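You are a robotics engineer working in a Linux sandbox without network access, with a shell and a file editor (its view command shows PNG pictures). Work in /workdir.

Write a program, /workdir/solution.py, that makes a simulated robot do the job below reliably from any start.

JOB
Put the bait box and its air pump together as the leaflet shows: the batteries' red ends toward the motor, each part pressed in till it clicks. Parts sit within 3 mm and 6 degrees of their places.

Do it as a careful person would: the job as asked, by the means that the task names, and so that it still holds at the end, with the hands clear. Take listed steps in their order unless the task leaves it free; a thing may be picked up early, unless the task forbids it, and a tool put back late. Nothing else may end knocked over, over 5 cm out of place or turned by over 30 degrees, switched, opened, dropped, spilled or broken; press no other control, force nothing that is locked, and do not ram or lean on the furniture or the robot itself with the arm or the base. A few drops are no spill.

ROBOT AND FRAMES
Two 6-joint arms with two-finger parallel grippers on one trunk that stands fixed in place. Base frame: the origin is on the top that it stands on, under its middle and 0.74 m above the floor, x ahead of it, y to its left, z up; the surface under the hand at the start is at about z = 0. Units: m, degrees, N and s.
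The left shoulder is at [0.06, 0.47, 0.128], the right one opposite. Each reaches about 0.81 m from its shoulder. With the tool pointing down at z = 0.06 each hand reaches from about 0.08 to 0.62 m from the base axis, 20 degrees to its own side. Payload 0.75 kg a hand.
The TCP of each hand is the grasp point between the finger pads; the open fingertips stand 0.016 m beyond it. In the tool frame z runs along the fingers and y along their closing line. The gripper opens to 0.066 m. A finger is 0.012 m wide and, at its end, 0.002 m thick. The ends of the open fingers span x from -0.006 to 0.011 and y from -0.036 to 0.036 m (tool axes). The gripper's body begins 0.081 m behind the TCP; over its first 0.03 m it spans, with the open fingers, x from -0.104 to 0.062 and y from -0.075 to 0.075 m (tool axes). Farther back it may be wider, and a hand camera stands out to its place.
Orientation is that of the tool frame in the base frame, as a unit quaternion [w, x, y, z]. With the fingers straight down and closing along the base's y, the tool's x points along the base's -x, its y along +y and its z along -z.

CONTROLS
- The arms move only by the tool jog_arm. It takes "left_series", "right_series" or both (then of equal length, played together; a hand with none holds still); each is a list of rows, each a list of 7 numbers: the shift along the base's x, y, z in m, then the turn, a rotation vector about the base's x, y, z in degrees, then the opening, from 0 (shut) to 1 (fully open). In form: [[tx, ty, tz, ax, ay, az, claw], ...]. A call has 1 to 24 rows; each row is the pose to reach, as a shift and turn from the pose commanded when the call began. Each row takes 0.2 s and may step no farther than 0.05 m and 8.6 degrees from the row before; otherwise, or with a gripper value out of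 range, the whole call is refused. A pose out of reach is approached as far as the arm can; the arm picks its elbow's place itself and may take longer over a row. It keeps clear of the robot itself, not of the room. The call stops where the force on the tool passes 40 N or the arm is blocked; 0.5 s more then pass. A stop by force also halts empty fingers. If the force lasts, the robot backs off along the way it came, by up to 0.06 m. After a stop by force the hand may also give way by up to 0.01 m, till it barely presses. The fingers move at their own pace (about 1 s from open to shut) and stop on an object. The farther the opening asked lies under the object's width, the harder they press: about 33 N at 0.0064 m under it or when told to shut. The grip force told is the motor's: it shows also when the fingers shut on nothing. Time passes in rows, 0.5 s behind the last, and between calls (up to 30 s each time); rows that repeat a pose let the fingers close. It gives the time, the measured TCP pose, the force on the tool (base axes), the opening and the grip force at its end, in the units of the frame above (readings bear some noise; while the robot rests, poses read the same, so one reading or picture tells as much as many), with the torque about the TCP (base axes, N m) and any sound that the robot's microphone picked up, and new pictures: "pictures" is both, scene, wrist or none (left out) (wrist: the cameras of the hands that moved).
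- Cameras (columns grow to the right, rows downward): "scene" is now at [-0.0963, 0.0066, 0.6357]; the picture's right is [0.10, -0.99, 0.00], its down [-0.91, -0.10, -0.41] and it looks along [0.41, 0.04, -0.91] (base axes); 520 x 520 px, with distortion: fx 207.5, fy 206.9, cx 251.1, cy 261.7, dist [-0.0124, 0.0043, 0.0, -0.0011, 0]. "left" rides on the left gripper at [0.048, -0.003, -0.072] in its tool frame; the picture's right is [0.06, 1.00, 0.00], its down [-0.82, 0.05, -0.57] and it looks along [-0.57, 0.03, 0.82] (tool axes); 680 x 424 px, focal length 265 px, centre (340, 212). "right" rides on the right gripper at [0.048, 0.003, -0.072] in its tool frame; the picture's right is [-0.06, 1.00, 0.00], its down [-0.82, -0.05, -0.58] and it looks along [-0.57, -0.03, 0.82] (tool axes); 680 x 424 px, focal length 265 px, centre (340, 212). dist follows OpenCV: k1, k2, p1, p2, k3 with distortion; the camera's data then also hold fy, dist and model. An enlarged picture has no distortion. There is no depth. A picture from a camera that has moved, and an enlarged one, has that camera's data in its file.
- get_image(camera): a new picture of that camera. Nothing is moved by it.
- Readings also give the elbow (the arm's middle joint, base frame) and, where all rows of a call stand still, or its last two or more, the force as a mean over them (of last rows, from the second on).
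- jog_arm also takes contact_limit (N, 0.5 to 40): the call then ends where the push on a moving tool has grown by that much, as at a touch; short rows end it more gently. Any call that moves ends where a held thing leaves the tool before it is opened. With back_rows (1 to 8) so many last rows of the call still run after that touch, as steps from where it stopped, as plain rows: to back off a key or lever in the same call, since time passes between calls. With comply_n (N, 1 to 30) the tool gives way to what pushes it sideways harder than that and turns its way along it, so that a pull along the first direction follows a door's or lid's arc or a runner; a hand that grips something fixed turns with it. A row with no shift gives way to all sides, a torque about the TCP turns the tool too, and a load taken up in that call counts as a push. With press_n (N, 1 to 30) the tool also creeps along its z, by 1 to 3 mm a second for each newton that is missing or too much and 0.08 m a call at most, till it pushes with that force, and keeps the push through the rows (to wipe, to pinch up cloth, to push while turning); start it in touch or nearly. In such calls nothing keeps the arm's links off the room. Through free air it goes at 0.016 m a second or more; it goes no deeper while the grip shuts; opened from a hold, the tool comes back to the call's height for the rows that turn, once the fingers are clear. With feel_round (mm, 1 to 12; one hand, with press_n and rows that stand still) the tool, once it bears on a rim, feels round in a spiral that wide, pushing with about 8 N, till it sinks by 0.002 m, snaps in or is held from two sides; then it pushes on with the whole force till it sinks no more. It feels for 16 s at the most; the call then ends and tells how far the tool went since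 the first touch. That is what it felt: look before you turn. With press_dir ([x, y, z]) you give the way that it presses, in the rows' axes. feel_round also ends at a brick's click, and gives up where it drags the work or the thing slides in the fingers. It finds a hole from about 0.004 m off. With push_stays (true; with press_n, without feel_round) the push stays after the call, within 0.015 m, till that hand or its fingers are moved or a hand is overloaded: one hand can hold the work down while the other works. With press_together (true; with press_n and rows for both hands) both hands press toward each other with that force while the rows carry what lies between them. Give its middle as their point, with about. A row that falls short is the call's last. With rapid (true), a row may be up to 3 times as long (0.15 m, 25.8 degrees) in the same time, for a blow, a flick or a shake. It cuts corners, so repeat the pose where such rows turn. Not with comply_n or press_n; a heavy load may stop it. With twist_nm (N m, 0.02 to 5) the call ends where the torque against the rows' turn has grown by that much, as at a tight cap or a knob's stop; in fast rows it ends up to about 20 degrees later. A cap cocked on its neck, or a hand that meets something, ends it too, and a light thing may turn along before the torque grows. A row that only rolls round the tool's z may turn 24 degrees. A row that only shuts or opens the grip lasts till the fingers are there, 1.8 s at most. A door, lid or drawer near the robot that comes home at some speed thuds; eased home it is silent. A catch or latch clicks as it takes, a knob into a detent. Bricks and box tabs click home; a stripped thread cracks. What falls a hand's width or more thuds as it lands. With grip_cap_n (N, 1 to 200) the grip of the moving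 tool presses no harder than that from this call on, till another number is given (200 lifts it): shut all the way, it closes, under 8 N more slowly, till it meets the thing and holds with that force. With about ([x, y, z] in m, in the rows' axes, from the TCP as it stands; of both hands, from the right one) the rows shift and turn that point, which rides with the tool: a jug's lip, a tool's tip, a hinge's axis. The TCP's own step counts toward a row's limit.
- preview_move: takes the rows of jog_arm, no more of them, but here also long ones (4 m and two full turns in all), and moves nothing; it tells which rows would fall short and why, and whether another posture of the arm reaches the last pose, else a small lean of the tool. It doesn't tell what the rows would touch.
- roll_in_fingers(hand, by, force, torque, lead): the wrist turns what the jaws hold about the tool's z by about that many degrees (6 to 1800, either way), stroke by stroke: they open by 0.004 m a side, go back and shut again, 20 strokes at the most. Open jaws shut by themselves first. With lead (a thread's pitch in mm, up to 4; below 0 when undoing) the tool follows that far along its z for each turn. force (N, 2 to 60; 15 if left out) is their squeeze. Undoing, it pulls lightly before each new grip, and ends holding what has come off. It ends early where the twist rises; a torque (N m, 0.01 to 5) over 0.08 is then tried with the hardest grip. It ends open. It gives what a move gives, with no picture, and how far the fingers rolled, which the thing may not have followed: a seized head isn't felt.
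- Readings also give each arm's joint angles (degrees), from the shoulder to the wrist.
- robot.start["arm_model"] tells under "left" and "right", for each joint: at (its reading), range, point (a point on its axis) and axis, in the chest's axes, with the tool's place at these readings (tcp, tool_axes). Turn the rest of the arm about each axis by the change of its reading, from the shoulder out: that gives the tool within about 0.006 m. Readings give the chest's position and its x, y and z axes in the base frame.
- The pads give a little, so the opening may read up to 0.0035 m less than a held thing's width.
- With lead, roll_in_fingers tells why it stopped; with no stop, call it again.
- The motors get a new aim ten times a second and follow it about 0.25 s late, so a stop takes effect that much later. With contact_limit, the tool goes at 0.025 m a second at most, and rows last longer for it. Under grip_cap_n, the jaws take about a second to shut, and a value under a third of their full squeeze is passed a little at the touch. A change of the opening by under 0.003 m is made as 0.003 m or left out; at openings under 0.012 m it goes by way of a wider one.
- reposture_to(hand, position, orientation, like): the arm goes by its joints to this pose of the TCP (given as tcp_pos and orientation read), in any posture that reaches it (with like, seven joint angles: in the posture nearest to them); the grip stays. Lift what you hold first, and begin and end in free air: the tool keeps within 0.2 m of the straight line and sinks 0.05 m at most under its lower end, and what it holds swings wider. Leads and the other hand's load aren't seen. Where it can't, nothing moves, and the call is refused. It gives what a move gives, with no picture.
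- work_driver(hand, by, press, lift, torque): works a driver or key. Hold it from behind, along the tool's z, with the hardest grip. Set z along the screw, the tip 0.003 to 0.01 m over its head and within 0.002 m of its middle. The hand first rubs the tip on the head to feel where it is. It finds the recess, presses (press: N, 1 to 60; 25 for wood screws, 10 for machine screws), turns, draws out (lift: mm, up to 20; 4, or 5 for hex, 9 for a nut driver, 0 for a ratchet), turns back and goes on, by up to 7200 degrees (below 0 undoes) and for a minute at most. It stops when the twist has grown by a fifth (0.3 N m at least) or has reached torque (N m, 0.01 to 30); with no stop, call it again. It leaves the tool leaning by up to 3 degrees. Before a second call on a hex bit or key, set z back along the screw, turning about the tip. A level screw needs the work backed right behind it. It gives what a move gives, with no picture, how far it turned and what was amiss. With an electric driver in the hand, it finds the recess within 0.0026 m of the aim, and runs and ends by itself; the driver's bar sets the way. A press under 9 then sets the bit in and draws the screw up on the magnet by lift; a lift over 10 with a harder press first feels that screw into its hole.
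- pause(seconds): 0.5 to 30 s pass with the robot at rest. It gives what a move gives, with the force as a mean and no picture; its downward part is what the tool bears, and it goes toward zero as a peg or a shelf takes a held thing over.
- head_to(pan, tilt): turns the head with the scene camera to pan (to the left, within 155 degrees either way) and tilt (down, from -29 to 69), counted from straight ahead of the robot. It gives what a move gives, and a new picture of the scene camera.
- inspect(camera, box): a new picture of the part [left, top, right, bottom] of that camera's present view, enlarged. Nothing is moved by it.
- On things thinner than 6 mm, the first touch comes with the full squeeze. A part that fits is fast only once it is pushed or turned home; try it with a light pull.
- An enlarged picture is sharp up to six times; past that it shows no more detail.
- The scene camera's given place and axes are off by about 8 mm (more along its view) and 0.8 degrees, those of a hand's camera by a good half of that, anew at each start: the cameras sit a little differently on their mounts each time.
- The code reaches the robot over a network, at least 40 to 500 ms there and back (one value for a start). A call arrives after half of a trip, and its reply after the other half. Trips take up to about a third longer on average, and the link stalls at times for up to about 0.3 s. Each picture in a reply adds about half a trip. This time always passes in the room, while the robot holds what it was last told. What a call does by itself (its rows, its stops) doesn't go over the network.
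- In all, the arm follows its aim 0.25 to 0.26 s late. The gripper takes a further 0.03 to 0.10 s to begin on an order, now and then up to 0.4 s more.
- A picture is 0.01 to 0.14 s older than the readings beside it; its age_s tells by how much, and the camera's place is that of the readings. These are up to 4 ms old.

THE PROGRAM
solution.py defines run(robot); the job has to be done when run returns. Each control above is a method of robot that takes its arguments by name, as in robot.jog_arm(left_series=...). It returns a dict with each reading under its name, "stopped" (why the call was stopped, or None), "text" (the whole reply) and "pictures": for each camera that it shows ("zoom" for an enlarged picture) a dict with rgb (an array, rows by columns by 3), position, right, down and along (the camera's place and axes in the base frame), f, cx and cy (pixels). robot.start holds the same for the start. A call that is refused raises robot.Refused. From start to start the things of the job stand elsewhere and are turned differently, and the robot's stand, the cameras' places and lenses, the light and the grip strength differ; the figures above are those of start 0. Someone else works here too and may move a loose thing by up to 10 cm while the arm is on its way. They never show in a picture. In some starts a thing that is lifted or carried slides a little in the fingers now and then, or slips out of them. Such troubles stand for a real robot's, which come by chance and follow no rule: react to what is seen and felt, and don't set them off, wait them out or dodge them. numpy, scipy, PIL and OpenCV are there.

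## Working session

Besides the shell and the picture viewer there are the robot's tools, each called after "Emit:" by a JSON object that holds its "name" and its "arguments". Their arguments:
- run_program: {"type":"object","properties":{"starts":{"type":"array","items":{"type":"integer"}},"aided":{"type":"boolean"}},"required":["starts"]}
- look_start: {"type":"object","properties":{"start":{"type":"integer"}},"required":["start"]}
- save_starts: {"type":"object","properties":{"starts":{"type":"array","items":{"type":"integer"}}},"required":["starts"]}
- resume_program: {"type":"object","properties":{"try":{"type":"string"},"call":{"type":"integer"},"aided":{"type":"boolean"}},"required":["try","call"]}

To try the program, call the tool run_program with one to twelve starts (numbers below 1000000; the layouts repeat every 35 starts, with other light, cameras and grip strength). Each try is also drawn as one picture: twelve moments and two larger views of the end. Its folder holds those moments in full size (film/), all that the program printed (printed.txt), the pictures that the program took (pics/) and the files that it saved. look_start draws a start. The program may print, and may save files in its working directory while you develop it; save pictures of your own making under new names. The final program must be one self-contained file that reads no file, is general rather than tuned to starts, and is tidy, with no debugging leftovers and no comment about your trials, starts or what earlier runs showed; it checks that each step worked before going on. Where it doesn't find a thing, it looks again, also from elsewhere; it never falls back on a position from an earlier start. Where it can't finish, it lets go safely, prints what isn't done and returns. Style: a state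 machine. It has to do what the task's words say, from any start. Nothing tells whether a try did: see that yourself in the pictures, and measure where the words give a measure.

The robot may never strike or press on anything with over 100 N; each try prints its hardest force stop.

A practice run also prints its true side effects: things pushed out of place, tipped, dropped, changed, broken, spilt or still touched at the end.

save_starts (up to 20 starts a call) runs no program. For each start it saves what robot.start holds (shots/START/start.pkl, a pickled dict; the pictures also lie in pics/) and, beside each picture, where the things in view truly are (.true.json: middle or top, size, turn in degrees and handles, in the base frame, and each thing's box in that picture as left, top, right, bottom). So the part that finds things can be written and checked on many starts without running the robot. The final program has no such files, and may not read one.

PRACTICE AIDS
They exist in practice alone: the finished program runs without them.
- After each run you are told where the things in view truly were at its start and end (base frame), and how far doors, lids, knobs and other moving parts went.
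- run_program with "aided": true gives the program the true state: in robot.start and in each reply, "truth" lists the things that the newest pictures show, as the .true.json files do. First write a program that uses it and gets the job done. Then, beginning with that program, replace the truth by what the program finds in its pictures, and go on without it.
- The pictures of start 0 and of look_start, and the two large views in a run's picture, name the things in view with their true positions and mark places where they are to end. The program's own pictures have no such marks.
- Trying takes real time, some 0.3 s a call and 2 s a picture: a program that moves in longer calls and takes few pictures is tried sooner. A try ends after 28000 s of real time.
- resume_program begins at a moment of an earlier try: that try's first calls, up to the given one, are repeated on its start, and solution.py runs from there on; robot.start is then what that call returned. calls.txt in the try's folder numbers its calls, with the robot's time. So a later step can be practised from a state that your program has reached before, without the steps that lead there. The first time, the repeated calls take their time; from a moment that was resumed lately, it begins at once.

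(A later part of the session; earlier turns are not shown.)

```bash
cd /workdir && cat src/e_kin.py src/f_arm.py
```

```text
# ---------------------------------------------------------------- what is believed about poses

class Belief:
    """One Kalman filter over all links: the arms' errors, the cameras' mounts and the poses of the things."""

    def __init__(self):
        self.links, self.covariance = [], np.zeros((0, 0))

    def enrol(self, link):
        self.links.append(link)
        self.covariance = np.pad(self.covariance, (0, 6))
        return slice(len(self.covariance) - 6, len(self.covariance))

    def correct(self, slopes, prior, step, evidence):
        """Take in a fit that began with this prior and moved by this step."""
        gain = self.covariance @ slopes.T @ prior
        self.covariance -= gain @ (np.linalg.inv(prior) - np.linalg.inv(prior + evidence)) @ gain.T
        self.covariance = (self.covariance + self.covariance.T) / 2
        for link in self.links:
            error = gain[link.rows] @ step
            link.place = link.place @ pose(error[:3], turn(error[3:]))


class Link:
    """A frame that hangs at an uncertain place on its parent and may move on from there in a known way."""

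    def __init__(self, belief, parent, place, covariance):
        self.belief, self.motion = belief, pose()
        self.rows = belief.enrol(self)
        self.hang(parent, place, covariance)

    def hang(self, parent, place, covariance):
        """Forget the old place; the covariance is given in the parent's axes."""
        self.parent, self.place = parent, place
        self.fade(0.0)
        self.loosen(covariance)

    def fade(self, memory):
        self.belief.covariance[self.rows] *= memory
        self.belief.covariance[:, self.rows] *= memory

    def loosen(self, covariance):
        axes = np.kron(np.eye(2), self.place[:3, :3])
        self.belief.covariance[self.rows, self.rows] += axes.T @ covariance @ axes

    @property
    def origin(self):
        return self.parent.frame @ self.place if self.parent else self.place

    @property
    def frame(self):
        return self.origin @ self.motion

    def slopes(self, pivot):
        """How a point that rides on the link shifts, and the link turns, with each error of the belief."""
        result = self.parent.slopes(pivot) if self.parent else np.zeros((6, len(self.belief.covariance)))
        origin = self.origin
        axes = origin[:3, :3]
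        result[:, self.rows] = np.block([[axes, np.cross(axes.T, pivot - origin[:3, 3]).T], [0 * axes, axes]])
        return result


class Thing(Link):
    """A part or an obstacle. Its parent is a hand, the part that it sits in, or None on the table."""

    def __init__(self, belief, name):
        super().__init__(belief, None, pose(), spread(0, 0))
        self.name, self.found, self.seated = name, False, False

    @property
    def body(self):
        return Body(self.name, SHAPES[self.name], self.frame)


# ---------------------------------------------------------------- arm kinematics

DOWN = np.diag([-1.0, 1.0, -1.0])


def pointing(yaw, pitch=0.0):
    """Tool axes: fingers down, then leaned by pitch about the closing line, then turned by yaw."""
    return turn(yaw * Z) @ turn(-pitch * Y) @ DOWN


def chain(places, angles):
    """The frames of an arm's six links, the last of which is the tool's."""
    steps = [place @ pose(axes=turn(axis * angle)) for place, axis, angle in zip(places, Kinematics.AXES, angles)]
    return list(itertools.accumulate(steps, np.matmul))


class Kinematics:
    """The ideal arm: swing, shoulder, elbow, forearm roll, wrist pitch and spin, sized by the robot's own model."""
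    AXES = (Z, Y, Y, Z, Y, Z)

    def __init__(self, model, chest):
        joints = [0, 1, 3, 4, 5, 6]
        shoulder, elbow, wrist = np.array(model['point'])[[1, 3, 5]]
        self.shoulder = shoulder + chest
        self.upper, self.fore, self.hand = norm(np.diff([shoulder, elbow, wrist, model['tcp']], axis=0))
        outward = np.cross(model['axis'][1], Z)
        crank = np.arctan2((elbow - shoulder) @ outward, (elbow - shoulder)[2]) - model['at'][1] * DEG
        self.limits = np.radians(model['range'])[joints] + crank * np.c_[[0, 1, -1, 0, 0, 0]]
        self.places = [pose(self.shoulder), pose(), pose(self.upper * Z), pose(self.fore * Z), pose(), pose(self.hand * Z)]

    def tool(self, angles):
        return chain(self.places, angles)[-1]

    def levers(self, angles):
        """How fast the tool rises as each joint turns."""
        links = chain(self.places, angles)
        return np.array([np.cross(link[:3, :3] @ axis, links[-1][:3, 3] - link[:3, 3])[2] for link, axis in zip(links, self.AXES)])

    def solve(self, tools):
        """Joint angles for tool poses, elbow up and wrist unflipped, and the reach that the arm has to spare."""
        fingers, closing = tools[..., :3, 2], tools[..., :3, 1]
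        wrist = tools[..., :3, 3] - self.hand * fingers - self.shoulder
        swing, flat, span = np.arctan2(wrist[..., 1], wrist[..., 0]), norm(wrist[..., :2]), norm(wrist)
        lift = np.arccos(np.clip((self.upper ** 2 + span ** 2 - self.fore ** 2) / (2 * self.upper * span), -1, 1))
        bend = np.arccos(np.clip((span ** 2 - self.upper ** 2 - self.fore ** 2) / (2 * self.upper * self.fore), -1, 1))
        upper = np.arctan2(flat, wrist[..., 2]) - lift
        across = np.stack([-np.sin(swing), np.cos(swing), 0 * swing], -1)
        along = np.stack([np.sin(upper + bend) * np.cos(swing), np.sin(upper + bend) * np.sin(swing),
                          np.cos(upper + bend)], -1)
        hinge = unit(np.cross(along, fingers))
        roll = np.arctan2((np.cross(across, hinge) * along).sum(-1), (across * hinge).sum(-1))
        spin = np.arctan2((np.cross(hinge, closing) * fingers).sum(-1), (hinge * closing).sum(-1))
        pitch = np.arccos(np.clip((along * fingers).sum(-1), -1, 1))
        return np.stack([swing, upper, bend, roll, pitch, spin], -1), self.upper + self.fore - span

    def forearm(self, tools):
        """Where the elbow and the wrist are at these tool poses."""
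        swing, upper = np.moveaxis(self.solve(tools)[0][..., :2], -1, 0)
        way = np.stack([np.sin(upper) * np.cos(swing), np.sin(upper) * np.sin(swing), np.cos(upper)], -1)
        return self.shoulder + self.upper * way, tools[..., :3, 3] - self.hand * tools[..., :3, 2]


# ---------------------------------------------------------------- the robot

OPEN = 0.066
UNEXPLAINED = spread(0.7 * MM, 0.2 * DEG)
AS_LENGTH = np.array([1, 1, 1, 0.2, 0.2, 0.2])
PLAY = np.array([0.09, 0.62, 0.28, 0.15, 0.16, 0.14]) * DEG
STIFFNESS = np.array([350, 350, 350, 55, 55, 55])
SINK_STEP = 2 * MM
GENTLE = 7


class Trouble(Exception):
    """A step did not go as planned."""


def quaternion_pose(position, wxyz):
    return pose(position, Rotation.from_quat(np.roll(wxyz, -1)).as_matrix())


class Arm:
    """One arm with its gripper and camera. Goals are true poses; the belief turns them into readings."""

    def __init__(self, rig, side):
        self.rig, self.side, start = rig, side, rig.robot.start
        self.kinematics = Kinematics(start['arm_model'][side], np.array(start['chest position']))
        doubts = [spread(2.5 * MM, (0.4 + 0.6 * Z) * DEG)]
        doubts += [spread(0.3 * MM, (0.1 + offset * axis) * DEG)
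                   for offset, axis in zip((0.6, 0.6, 3.5, 3.5, 3.5), Kinematics.AXES[1:])]
        self.joints = []
        for place, doubt in zip(self.kinematics.places, doubts):
            self.joints.append(Link(rig.belief, self.joints[-1] if self.joints else None, place, doubt))
        self.tool = Link(rig.belief, self.joints[-1], pose(), UNEXPLAINED)
        self.reading = quaternion_pose(self.read('tcp_pos'), self.read('orientation'))
        mount = inverse(self.reading) @ camera_frame(start['pictures'][side])
        self.camera = Link(rig.belief, self.tool, mount, spread(3.5 * MM, 0.5 * DEG))
        self.opening, self.load, self.angles = OPEN, None, None
        self.slack, self.strain = 0 * PLAY, 0 * PLAY
        self.track()

    def read(self, name):
        return self.rig.readings[f'{self.side}_{name}']

    def track(self):
        """Follow the readings. What the joint errors don't explain is forgotten as the hand moves on."""
        reading = quaternion_pose(self.read('tcp_pos'), self.read('orientation'))
        memory = np.exp(-norm(difference(reading, self.reading) * AS_LENGTH) / 0.15)
        self.reading, self.angles = reading, self.kinematics.solve(reading)[0]
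        for joint, axis, angle in zip(self.joints, Kinematics.AXES, self.angles):
            joint.motion = pose(axes=turn(axis * angle))
        self.tool.place = nudged(pose(), memory * difference(self.tool.place, pose()))
        self.tool.fade(memory)
        self.tool.loosen((1 - memory ** 2) * UNEXPLAINED)

    def links_at(self, angles):
        """The true frames of the links at these joint readings."""
        return chain([joint.place for joint in self.joints], angles)

    def fingers(self, opening=None):
        opening = self.read('grip_width') if opening is None else opening
        return [Finger(side, opening) for side in (1, -1)]

    def bodies(self):
        """A rough model of the arm, for what it hides in a picture."""
        width = self.read('grip_width') / MM / 2
        fingers = [block(ROBOT, xs, (side * width, side * (width + thick)), zs) for side in (1, -1)
                   for xs, thick, zs in (((-8, 12), 7, (-4, 16)), ((-18, 18), 16, (-30, -4)), ((-28, 30), 27, (-76, -30)))]
        beam = [block(ROBOT, (-45, 45), (-45, 45), (-40, 335))]
        return [Body('hand', HAND + fingers, self.tool.frame), *(Body('arm', beam, self.joints[k].frame) for k in (1, 2))]

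    def posture_for(self, goal):
        """The joint readings at which the tool truly is at the goal."""
        reading = goal
        for _ in range(4):
            reading = reading @ inverse(self.links_at(self.kinematics.solve(reading)[0])[-1] @ self.tool.place) @ goal
        return self.kinematics.solve(reading)[0]

    def rows(self, frames, origin):
        return [[*map(float, difference(frame, origin) / (1, 1, 1, DEG, DEG, DEG)), self.opening / OPEN] for frame in frames]

    def drive(self, postures, push=None):
        """Pass through joint postures, taking up each joint's play wherever it turns round.

        With a push, the soft joints are wound up so that the tool bears straight down with that force.
        """
        frames, last = [self.kinematics.tool(self.angles + self.slack + self.strain)], self.angles
        for posture in postures:
            self.slack, last = np.clip(self.slack + 5 * (posture - last), -PLAY, PLAY), posture
            command = posture + self.slack - (push or 0) * self.kinematics.levers(posture) / STIFFNESS
            frames += line(frames[-1], self.kinematics.tool(command), 0.045, 8 * DEG)
        for first in range(1, len(frames), 24):
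            reply = self.rig.call('jog_arm', **{f'{self.side}_series': self.rows(frames[first:first + 24], frames[first - 1])})
            if reply['stopped'] or 'out of reach' in reply['text']:
                self.slack, self.strain = 0 * PLAY, 0 * PLAY
                raise Trouble(f'the {self.side} arm {reply["stopped"] or "fell short"}')
        self.strain = 0 * PLAY if push is None else command - self.angles - self.slack

    def reaches(self, postures):
        """Whether the robot would let the arm pass through these postures."""
        picks = np.unique(np.linspace(0, len(postures) - 1, 24).astype(int))
        rows = self.rows([self.kinematics.tool(postures[k]) for k in picks], self.reading)
        return 'fall short' not in self.rig.robot.preview_move(**{f'{self.side}_series': rows})['text']

    def move(self, goal, pace=0.02):
        """Go along a straight line."""
        frames = line(self.reading, self.kinematics.tool(self.posture_for(goal)), pace, 5 * DEG)
        self.drive(self.kinematics.solve(np.array(frames))[0])

    def settle(self, goal, sideways=0.6 * MM, upright=2 * MM, angle=0.5 * DEG):
        """Work against the joints' friction till the hand is at the goal."""
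        for _ in range(7):
            error = difference(goal, self.tool.frame)
            if norm(error[:2]) < sideways and abs(error[2]) < upright and norm(error[3:]) < angle:
                return
            self.move(goal, pace=0.012)
            if goal[2, 3] < self.tool.frame[2, 3] - 3 * MM and self.read('force')[2] > 15:
                raise Trouble(f'the {self.side} hand met something')

    def sink(self, goal, limit, engaged=1.0):
        """Go down the vertical through the goal, pushing harder where held up, and unload again.

        It ends at a click, at the limit of force, or well below the goal. Until the tool is within the
        engaged height of the goal it only pushes gently.
        """
        push, clicks = 0.0, self.rig.clicks
        for _ in range(50):
            height = self.tool.frame[2, 3] - goal[2, 3]
            most = limit if height < engaged else GENTLE
            if self.rig.clicks > clicks or height < -6 * MM or push > most + 2 or self.read('force')[2] > 35:
                break
            self.drive([self.posture_for(shifted(goal, (height - SINK_STEP) * Z))], min(push, most))
            missing = self.tool.frame[2, 3] - goal[2, 3] - height + SINK_STEP
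            push = max(push + min(1.3 * missing / (self.kinematics.levers(self.angles) ** 2 / STIFFNESS).sum(), 3.5), 0)
        self.drive([self.angles] * 2)
        return self.rig.clicks > clicks

    def grip(self, opening):
        self.opening = float(np.clip(opening, 0, OPEN))
        self.drive([self.angles])


class Rig:
    """The robot, its latest readings and the belief."""

    def __init__(self, robot):
        self.robot, self.readings, self.belief = robot, dict(robot.start), Belief()
        self.arms = [Arm(self, side) for side in ('left', 'right')]
        self.scene = Link(self.belief, None, pose(), spread(0, 0))
        self.clicks = 0

    def call(self, control, **arguments):
        reply = getattr(self.robot, control)(**arguments)
        self.readings.update(reply)
        self.clicks += any(sound in str(reply.get('heard')) for sound in ('snap', 'click'))
        for arm in self.arms:
            arm.track()
        return reply

    def turn_head(self, pan, tilt):
        picture = self.call('head_to', pan=pan, tilt=tilt)['pictures']['scene']
        self.scene.hang(None, camera_frame(picture), spread(10 * MM, 0.8 * DEG))
        self.overview = View(picture, self.scene)

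    def hand_view(self, arm):
        view = View(self.call('get_image', camera=arm.side)['pictures'][arm.side], arm.camera)
        view.robot = [body for other in self.arms if other is not arm for body in other.bodies()]
        for finger in arm.fingers():
            for hull in finger.hulls:
                view.mask(carry(arm.tool.frame, hull))
        return view

    def scene_view(self, points, margin=8):
        """An enlarged scene picture that covers these points."""
        self.overview.frame = self.scene.frame
        pixels, size = self.overview.project(points)[0], self.overview.size
        half = np.clip(np.ptp(pixels, axis=0).max() / 2 + margin, size.min() / 12, size.min() / 2)
        centre = np.clip((pixels.min(0) + pixels.max(0)) / 2, half, size - half)
        box = [int(value) for value in np.r_[centre - half, centre + half]]
        view = View(self.call('inspect', camera='scene', box=box)['pictures']['zoom'], self.scene)
        view.robot = [body for arm in self.arms for body in arm.bodies()]
        return view

    def measure(self, link, body, view, others, share=0.6):
        """Fit a body that rides on a link to a view, and learn from the fit if it is a good one.

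        Returns whether the body is there, or None if the view shows too little of it to tell.
        """
        view.frame, pivot = view.camera.frame, body.frame[:3, 3]
        slopes = link.slopes(pivot) - view.camera.slopes(pivot)
        covariance = slopes @ self.belief.covariance @ slopes.T + spread(0.2 * MM, 0.12 * DEG)
        covariance[:3, :3] += np.outer(pivot - view.eye, pivot - view.eye) * 0.005 ** 2
        edges = visible_edges(view, [body], others)
        if len(edges.points) < 8:
            return None
        doubt = np.mean(norm(edges.slopes(pivot) @ np.linalg.cholesky(covariance)) / edges.projected()[2])
        needed = 0.02 + 6 * doubt
        if len(edges.points) * edges.length * share < needed:
            return None
        prior = np.linalg.inv(covariance)
        result = fit([body], body.frame, prior, [view], others)
        step = difference(result.frame, body.frame)
        if result.share < share or result.length < needed or step @ prior @ step > 30:
            return False
        self.belief.correct(slopes, prior, step, result.evidence)
        view.frame = view.camera.frame
        return True
```

```bash
cd /workdir && cat src/g_plan.py src/h_find.py src/i_cell.py
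```

```text
# ---------------------------------------------------------------- holds and seats, in mm

PAD = np.array([3, 0, 8]) * MM
STAND_OFF = pose(-0.07 * Z)
LEANS = (0, 15, -15, 30, -30, 42, -42)
HAND_POINTS = Body('hand', HAND).shell(0.02)


def hand_balls(opening):
    """Centres and radii of balls that cover the hand, in the tool's frame."""
    fingers = np.vstack([Finger(side, opening).shell() for side in (1, -1)])
    return np.vstack([np.c_[fingers, np.zeros(len(fingers))], np.c_[HAND_POINTS, np.full(len(HAND_POINTS), 0.006)]])


@dataclass(eq=False)
class Hold:
    """The tool's pose in a part's frame, and the width of what lies between the fingers."""
    frame: np.ndarray
    width: float
    opening: float


def holds(pad, closing, width, leans=LEANS, towards=-Z, spare=20):
    """Holds with the pads at a point, leaned about the closing line, with the hand either way round."""
    result = []
    for lean, side in itertools.product(leans, (1, -1)):
        fingers = turn(lean * DEG * closing) @ towards
        axes = np.c_[np.cross(side * closing, fingers), side * closing, fingers]
        result.append(Hold(pose(np.array(pad) * MM - axes @ PAD, axes), width * MM, min((width + spare) * MM, OPEN)))
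    return result


def presses(x, y, z, yaws=range(0, 180, 30), opening=0):
    """Holds with the fingertips on a spot."""
    return [hold for yaw in yaws for hold in holds((x, y, z + 8), turn(yaw * DEG * Z) @ Y, opening, LEANS[:3], spare=0)]


def seats(x, y, z, yaws=(0,)):
    return np.array([pose(np.array([x, y, z]) * MM, turn(yaw * DEG * Z)) for yaw in yaws])


HOLDS = {
    'box': holds((0, 66, 70), Y, 8) + holds((0, -66, 70), Y, 8),
    'lid': holds((10, -14, 26), X, 12),
    'pump': holds((54, 0, 28), Y, 40) + holds((61, 11, 41), X, 42, (-33, -39, -45, -51, -57))
            + holds((48, 8, 22), Z, 44, (0, 20, -20), towards=-Y),
    'battery': holds((0, 0, 0), Y, 26) + holds((0, 0, 0), X, 50),
    'cover': holds((0, 0, 20), Y, 40),
    'pipe': holds((0, 58, 132), X, 14),
    'plug': [hold for yaw in range(0, 180, 30) for hold in holds((0, 0, 22), turn(yaw * DEG * Z) @ X, 21.5, LEANS[:5])],
}
PRESSES = {'lid': presses(10, -6, 38), 'pump': presses(3, 0, 10), 'battery': presses(0, 0, 12.4, [0], opening=8),
           'cover': presses(0, 0, 33.5), 'pipe': presses(0, 64, 140), 'plug': presses(0, 0, 29)}
SEATS = {
    'lid': ('box', [seats(0, 0, 78, (0, 180))]),
    'pump': ('lid', [seats(0, 38, 14)]),
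    'battery': ('pump', [seats(5.5, 0, 23), seats(-49.5, 0, 23)]),
    'cover': ('pump', [seats(-22, 0, 10, (0, 180))]),
    'pipe': ('lid', [seats(61, -28, -54)]),
    'plug': ('lid', [seats(-52, -26, 6, range(0, 360, 30))]),
}
RESTS = {'pump': [pose(), pose(0.02 * Z, turn(90 * DEG * X))], 'battery': [pose(0.013 * Z)], 'pipe': []}
LIFT_OUT = {'pipe': 0.075}
LIFT_IN = {'pipe': 0.085}
LIFT = 0.045
RELAY = 2.0


# ---------------------------------------------------------------- planning

def clearance(points, radii, bodies, table=True):
    """The least gap that balls around the points of each row leave to the table and to the bodies."""
    flat = points.reshape(-1, 3)
    gaps = flat[:, 2].copy() if table else np.full(len(flat), 0.1)
    for body in bodies:
        size = max(solid.radius + norm(solid.frame[:3, 3]) for solid in body.solids)
        near = norm(flat - body.frame[:3, 3]) < size + 0.08
        if near.any():
            gaps[near] = np.minimum(gaps[near], body.distance(flat[near]))
    return (gaps.reshape(points.shape[:-1]) - radii).min(-1)


def arm_clearance(arm, tools, balls, bodies):
    """The gap that the forearm, and balls that ride on the tool, leave at each tool pose."""
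    elbows, wrists = arm.kinematics.forearm(tools)
    forearm = np.stack([elbows + share * (wrists - elbows) for share in np.linspace(0.4, 1, 5)], -2)
    points = balls[..., :3] @ np.swapaxes(tools[..., :3, :3], -1, -2) + tools[..., None, :3, 3]
    return np.minimum(clearance(points, balls[..., 3], bodies), clearance(forearm, 0.045, bodies))


def strain(arm, tools):
    """How awkward these tool poses are for an arm; infinite where it can't take them."""
    angles, spare = arm.kinematics.solve(tools)
    low, high = arm.kinematics.limits.T
    room = np.minimum(angles - low, high - angles) / DEG - (5, 5, 0, 14, 9, 14)
    lean = np.arccos(np.clip(-tools[..., 2, 2], -1, 1)) / DEG
    cost = (lean / 35) ** 2 + (np.maximum(0.07 - spare, 0) / 0.035) ** 2 + (angles[..., 3] / (70 * DEG)) ** 2
    cost += (np.maximum(1 - room / 12, 0) ** 2).sum(-1) + (np.maximum(40 - angles[..., 4] / DEG, 0) / 15) ** 2
    able = (spare > 0.012) & (room > 0).all(-1) & (angles[..., 4] > 15 * DEG) & (np.abs(angles[..., 3]) < 100 * DEG)
    return np.where(able & (lean < 62) & (np.abs(tools[..., 2, 1]) < 0.35), cost, np.inf)


def effort(arms, choices, frames, lift=LIFT, bodies=()):
    """The cost of taking or setting down a part, indexed by arm, by the part's pose and by hold.

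    It covers the hand in touch, standing off and lifted, and how near it comes to any bodies given.
    """
    tools = np.array(frames)[:, None] @ np.array([hold.frame for hold in choices])
    stations = np.array([tools, tools @ STAND_OFF, pose(lift * Z) @ tools])
    costs = np.array([strain(arm, stations).max(0) for arm in arms])
    for arm, table in zip(arms, costs) if bodies else ():
        able = np.nonzero(np.isfinite(table))
        if len(able[0]):
            balls = np.array([hand_balls(hold.opening) for hold in choices])[able[1]]
            gaps = arm_clearance(arm, stations[:, able[0], able[1]], balls, bodies).min(0)
            table[able] += np.where(gaps > 0.001, (np.maximum(0.012 - gaps, 0) / 0.008) ** 2, np.inf)
    return costs


@dataclass
class Transfer:
    """One arm carries a part to a goal in one hold."""
    cost: float = np.inf
    arm: Arm = None
    hold: Hold = None
    goal: np.ndarray = None


def cheapest(arms, choices, costs, goals):
    a, g, h = np.unravel_index(costs.argmin(), costs.shape)
    return Transfer(costs[a, g, h], arms[a], choices[h], goals[g]) if np.isfinite(costs.min()) else Transfer()


def free_places(name, bodies, xs, ys, yaws):
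    """Resting poses of a part on a grid that leave a gap to all bodies, and a cost for narrow gaps."""
    frames = np.array([pose((x, y, 0), turn(yaw * DEG * Z)) @ rest
                       for x, y, yaw, rest in itertools.product(xs, ys, yaws, RESTS.get(name, [pose()]))]).reshape(-1, 4, 4)
    shell = Body(name, SHAPES[name]).shell(0.03)
    gaps = clearance(shell @ np.swapaxes(frames[:, :3, :3], 1, 2) + frames[:, None, :3, 3], 0, bodies, table=False)
    return frames[gaps > 0.015], (np.maximum(0.06 - gaps[gaps > 0.015], 0) / 0.025) ** 2


def next_transfer(arms, name, source, goals, bodies):
    """The transfer that brings a part to one of its goals or, if that is easier, to a place on the way."""
    take = effort(arms, HOLDS[name], [source], LIFT_OUT.get(name, LIFT), bodies)
    put = effort(arms, HOLDS[name], goals, LIFT_IN.get(name, LIFT), bodies)
    best = cheapest(arms, HOLDS[name], take + put, goals)
    if best.cost < take.min() + put.min() + RELAY + 1:
        return best
    places, tolls = free_places(name, bodies, np.arange(0.12, 0.46, 0.05), np.arange(-0.33, 0.34, 0.055), range(0, 360, 30))
    if not len(places):
        return best
    there, finish = effort(arms, HOLDS[name], places), put.min(1, keepdims=True)
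    remaining = (there + finish).min((0, 2)) + tolls + RELAY
    finish = np.minimum(finish, (there + remaining[:, None]).min(1, keepdims=True) + 2 * RELAY)
    costs = (there + take).min((0, 2)) + (there + finish).min((0, 2)) + tolls + RELAY
    for tried, k in enumerate(np.argsort(costs)[:80]):
        if costs[k] >= best.cost or (tried > 20 and best.arm):
            break
        stop = effort(arms, HOLDS[name], places[k:k + 1], LIFT, bodies)
        relay = cheapest(arms, HOLDS[name], take + stop + (stop + finish).min() + tolls[k] + RELAY, places[k:k + 1])
        best = min(best, relay, key=lambda transfer: transfer.cost)
    return best


def outlook(arms, lids, sources):
    """For each pose that the lid might end in, the cost of bringing the parts there from their sources."""
    total = np.zeros(len(lids))
    for name, source in sources:
        parent, choices = SEATS[name]
        on_lid = {'box': inverse(choices[0][0]), 'lid': pose(), 'pump': SEATS['pump'][1][0][0]}[parent]
        take = effort(arms, HOLDS[name], [source], LIFT_OUT.get(name, LIFT))
        put = np.min([effort(arms, HOLDS[name], lids @ on_lid @ seat, LIFT_IN.get(name, LIFT))
                      for seat in choices[0][:1 if name == 'lid' else 2]], 0)
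        by_relay = put.min((0, 2)) + RELAY + 2 if RESTS.get(name, True) else np.inf
        total += np.minimum(np.minimum((take + put).min((0, 2)), by_relay), 50)
        if name not in ('lid', 'pipe'):
            grip = carry(source, HOLDS[name][0].frame[:3, 3])
            local = np.einsum('kji,kj->ki', lids[:, :3, :3], grip - lids[:, :3, 3])
            total += (np.maximum(0.11 - SHAPES['box'][0].distance(local * (1, 1, 0)), 0) / 0.035) ** 2
    return total


def best_site(arms, box, sources, bodies):
    """Where the box should stand for the work: a transfer, which has no arm if it can stay, and the lid's seat."""
    places, tolls = free_places('box', bodies, np.arange(0.15, 0.33, 0.025), np.arange(-0.15, 0.11, 0.025), range(0, 180, 15))
    places, tolls = np.concatenate([[box], places]), np.r_[0, tolls + 3 + 4 * norm(places[:, :3, 3] - box[:3, 3])]
    lid_seats = SEATS['lid'][1][0]
    costs = np.array([tolls + outlook(arms, places @ seat, sources) for seat in lid_seats])
    take = effort(arms, HOLDS['box'], [box], LIFT, bodies)
    for side, k in zip(*np.unravel_index(np.argsort(costs, axis=None), costs.shape)):
        if k == 0:
            return Transfer(0, goal=box), lid_seats[side]
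        goals = places[k] @ seats(0, 0, 0, (0, 180))
        transfer = cheapest(arms, HOLDS['box'], take + effort(arms, HOLDS['box'], goals, LIFT, bodies), goals)
        if transfer.cost < 5:
            return transfer, inverse(transfer.goal) @ places[k] @ lid_seats[side]


def spaced(arm, corners):
    """Postures along straight lines in joint space, about one row of a jog apart."""
    postures = []
    for first, last in zip(corners, corners[1:]):
        tools = [arm.links_at(first + share * (last - first))[-1] for share in np.linspace(0, 1, 9)]
        steps = np.array([difference(after, before) for before, after in zip(tools, tools[1:])])
        count = int(8 * max(norm(steps[:, :3]).max() / 0.03, norm(steps[:, 3:]).max() / (6.5 * DEG)) + 0.98)
        postures += [first + (last - first) * (k + 1) / count for k in range(count)]
    return postures or [corners[-1]]


def route(arm, goal, bodies):
    """Postures that bring the tool to the goal, lifting from the shoulder as far as it takes to keep clear."""
    balls = hand_balls(arm.read('grip_width'))
    if arm.load:
        balls = np.vstack([balls, np.pad(arm.load.body.at(arm.load.place).shell(), ((0, 0), (0, 1)))])
    ends = arm.angles, arm.posture_for(goal)
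    end_gaps = arm_clearance(arm, np.array([arm.tool.frame, goal]), balls, bodies)
    low, high = arm.kinematics.limits.T
    best, best_slack = None, -np.inf
    for lifts in sorted(itertools.product((0, 8, 18, 32), repeat=2), key=sum):
        above = [np.clip(end + lift * DEG * np.array([0, -1, 0, 0, 1, 0]), np.minimum(low + 0.1, end), np.maximum(high - 0.1, end)) for end, lift in zip(ends, lifts)]
        postures = spaced(arm, [ends[0], *above, ends[1]])
        rows = np.arange(len(postures))
        need = np.minimum(0.03, np.minimum(end_gaps[0] + 0.005 * rows, end_gaps[1] + 0.005 * rows[::-1]))
        slack = (arm_clearance(arm, np.array([arm.links_at(angles)[-1] for angles in postures]), balls, bodies) - need).min()
        if slack > best_slack:
            best, best_slack = postures, slack
        if slack > -0.002:
            break
    return best


# ---------------------------------------------------------------- finding things by colour and shape

WORK_AREA = np.array([[-0.04, -0.55], [0.74, 0.62]])
STRIDE = 2


def bulk(body):
    return max(body.solids, key=lambda solid: solid.half.prod())


def pixel_grid(first, last):
    return np.stack(np.meshgrid(np.arange(first[0], last[0]), np.arange(first[1], last[1])), -1) * STRIDE


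def colour_maps(view, bodies, others):
    """For each colour of the bodies: 1 where it shows, -1 where it doesn't, 0 where other things rule that out."""
    key = bulk(bodies[0]).colour
    top = bodies[0].shell()[:, 2].max()
    pixels = pixel_grid((0, 0), view.size // STRIDE)
    rays = view.rays(pixels).reshape(-1, 3)
    depth, colour = cast([*others, *view.robot], view.eye, rays)
    alike = [key, ROBOT] if key in VIVID else [PALE, DARK, ROBOT]
    taken = np.isin(colour, alike) | ((colour != NOTHING) & (view.eye[2] + np.minimum(depth, 9) * rays[:, 2] > top))
    free = view.shows(pixels) & (cv2.dilate(taken.reshape(pixels.shape[:2]).astype(np.uint8), np.ones((3, 3))) == 0)
    colours = {key} | {solid.colour for body in bodies for solid in body.solids if solid.colour in VIVID}
    logs = view.logs[pixels[..., 1], pixels[..., 0]]
    return {colour: (np.sign(tint(logs, colour)) * free).astype(np.float32) for colour in colours}


def patches(view, shown, centre, least):
    """The middles and the bounds of the patches of a colour over the work area that are large enough."""
    spots = view.at_height(pixel_grid((0, 0), view.size // STRIDE), min(centre[2], 0.03))[..., :2]
    shown = shown & ((spots > WORK_AREA[0]) & (spots < WORK_AREA[1])).all(-1)
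    closed = cv2.morphologyEx(shown.astype(np.uint8), cv2.MORPH_CLOSE, np.ones((3, 3)))
    _, _, stats, middles = cv2.connectedComponentsWithStats(closed)
    areas = stats[:, 4] * (STRIDE * view.project(view.at_height(middles * STRIDE, centre[2]))[1] / view.focal) ** 2
    return [(middles[k], stats[k, :2], stats[k, :2] + stats[k, 2:4])
            for k in np.argsort(-areas[1:])[:5] + 1 if areas[k] > least and stats[k, 4] > 12]


def slide(view, bodies, maps, bounds):
    """Draw the bodies and slide the drawing over a patch; gives the best score and the shift in pixels."""
    outline = view.project(np.vstack([body.shell(1) for body in bodies]))[0] / STRIDE
    first, last = np.floor(outline.min(0)).astype(int) - 4, np.ceil(outline.max(0)).astype(int) + 5
    size = last - first
    if size.max() > 420:
        return -1, np.zeros(2)
    drawn = cast(bodies, view.eye, view.rays(pixel_grid(first, last)).reshape(-1, 3))[1].reshape(size[::-1])
    key = bulk(bodies[0]).colour
    ring = cv2.dilate((drawn == key).astype(np.uint8), np.ones((7, 7))) - (drawn == key)
    corner, end = bounds[0] - size, bounds[1] + size
    scores = 0
    for colour, shown in maps.items():
        weights = (drawn == colour) / (np.isin(drawn, list(maps)).sum() + 1) - (colour == key) * ring / (ring.sum() + 1)
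        part = cv2.warpAffine(shown, np.c_[np.eye(2), -corner], tuple(map(int, end - corner)))
        scores = scores + cv2.matchTemplate(part, weights.astype(np.float32), cv2.TM_CCORR) / 2
    _, score, _, place = cv2.minMaxLoc(scores)
    return score, (corner + place - first) * STRIDE


def sightings(view, bodies, rests, others):
    """Likely poses of a group of bodies, given in the frame of the first, with their scores."""
    main, result = bulk(bodies[0]), []
    maps = colour_maps(view, [body.at(rests[0] @ body.frame) for body in bodies], others)
    least = 0.8 * np.sort(main.half)[1:].prod()
    for middle, *bounds in patches(view, maps[main.colour] > 0, carry(rests[0], main.frame[:3, 3]), least):
        for rest, yaw in itertools.product(rests, range(0, 360, 15)):
            frame, pixel = pose(axes=turn(yaw * DEG * Z)) @ rest, middle * STRIDE
            for passing in (0.1, 0.2, 0.3):
                centre = carry(frame, main.frame[:3, 3])
                frame = shifted(frame, view.at_height(pixel, centre[2]) - centre)
                score, shift = slide(view, [body.at(frame @ body.frame) for body in bodies], maps, bounds)
                pixel = pixel + shift
                if score < passing or norm(shift) <= STRIDE:
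                    break
            result.append((score, frame))
    return sorted(result, key=lambda sighting: -sighting[0])


def find(view, bodies, rests, others, doubt, share=0.7):
    """The pose at which a group of bodies rests in a view, or None."""
    best, merit = None, 0
    ranked = sightings(view, bodies, rests, others)
    for score, frame in ranked[:6]:
        if score > max(0.6 * share, ranked[0][0] - 0.15):
            first, *riders = [body.at(frame @ body.frame) for body in bodies]
            result = fit([first], frame, np.linalg.inv(doubt), [view], others + riders)
            if result.share > share and result.length > 0.08 and result.share + score > merit:
                best, merit = result.frame, result.share + score
    return best


# ---------------------------------------------------------------- skills

ON_TABLE = spread((3 * MM, 3 * MM, 0.2 * MM), (0.15 * DEG, 0.15 * DEG, 3 * DEG))
JOSTLED = spread((1.5 * MM, 1.5 * MM, 0), (0, 0, 1 * DEG))
IN_HAND = spread(2 * MM, 2.5 * DEG)
SURVEY = (((0.26, 0.30, 0.27), -50), ((0.28, 0.17, 0.25), -100), ((0.36, 0.25, 0.26), -10))


class Cell:
    """The things on the table, and what the robot can do with them."""

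    def __init__(self, robot):
        self.rig = Rig(robot)
        names = 'box lid pump cover plug battery battery pipe stand leaflet'.split()
        self.things = [Thing(self.rig.belief, name) for name in names]

    def named(self, name):
        return [thing for thing in self.things if thing.name == name]

    def bodies(self, *left_out):
        return [thing.body for thing in self.things if thing.found and thing not in left_out] + FIXTURES

    def study(self, view):
        """Fit the known parts to a view; tells for each if it is there, or None if the view can't tell."""
        verdicts = {thing: None for thing in self.things if thing.found and thing.name not in ('stand', 'leaflet')}
        for _ in range(2):
            for thing in verdicts:
                if verdicts[thing] is None:
                    verdicts[thing] = self.rig.measure(thing, thing.body, view, self.bodies(thing))
        return verdicts

    def look(self, arm):
        return self.study(self.rig.hand_view(arm))

    def look_from_above(self, *things):
        return self.study(self.rig.scene_view(np.vstack([thing.body.shell() for thing in things])))

    def travel(self, arm, goal):
        arm.drive(route(arm, goal, self.bodies(arm.load)))

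    def station(self, arm, position, yaw):
        """A pose given for the left arm, or its mirror image for the right one."""
        side = np.sign(arm.kinematics.shoulder[1])
        return pose(np.array(position) * (1, side, 1), pointing(side * yaw * DEG))

    def park(self, arm):
        self.travel(arm, self.station(arm, (0.30, 0.47, 0.28), 0))

    def calibrate(self, arm):
        """Learn where the hand's camera sits from the fingertips, and the joints' errors from the things."""
        for position, yaw in SURVEY:
            self.travel(arm, self.station(arm, position, yaw))
            view = self.rig.hand_view(arm)
            mask, view.masked = view.masked, 0 * view.masked
            self.rig.measure(arm.tool, Body('fingers', arm.fingers(), arm.tool.frame), view, [], share=0.8)
            view.masked = mask
            self.study(view)
```

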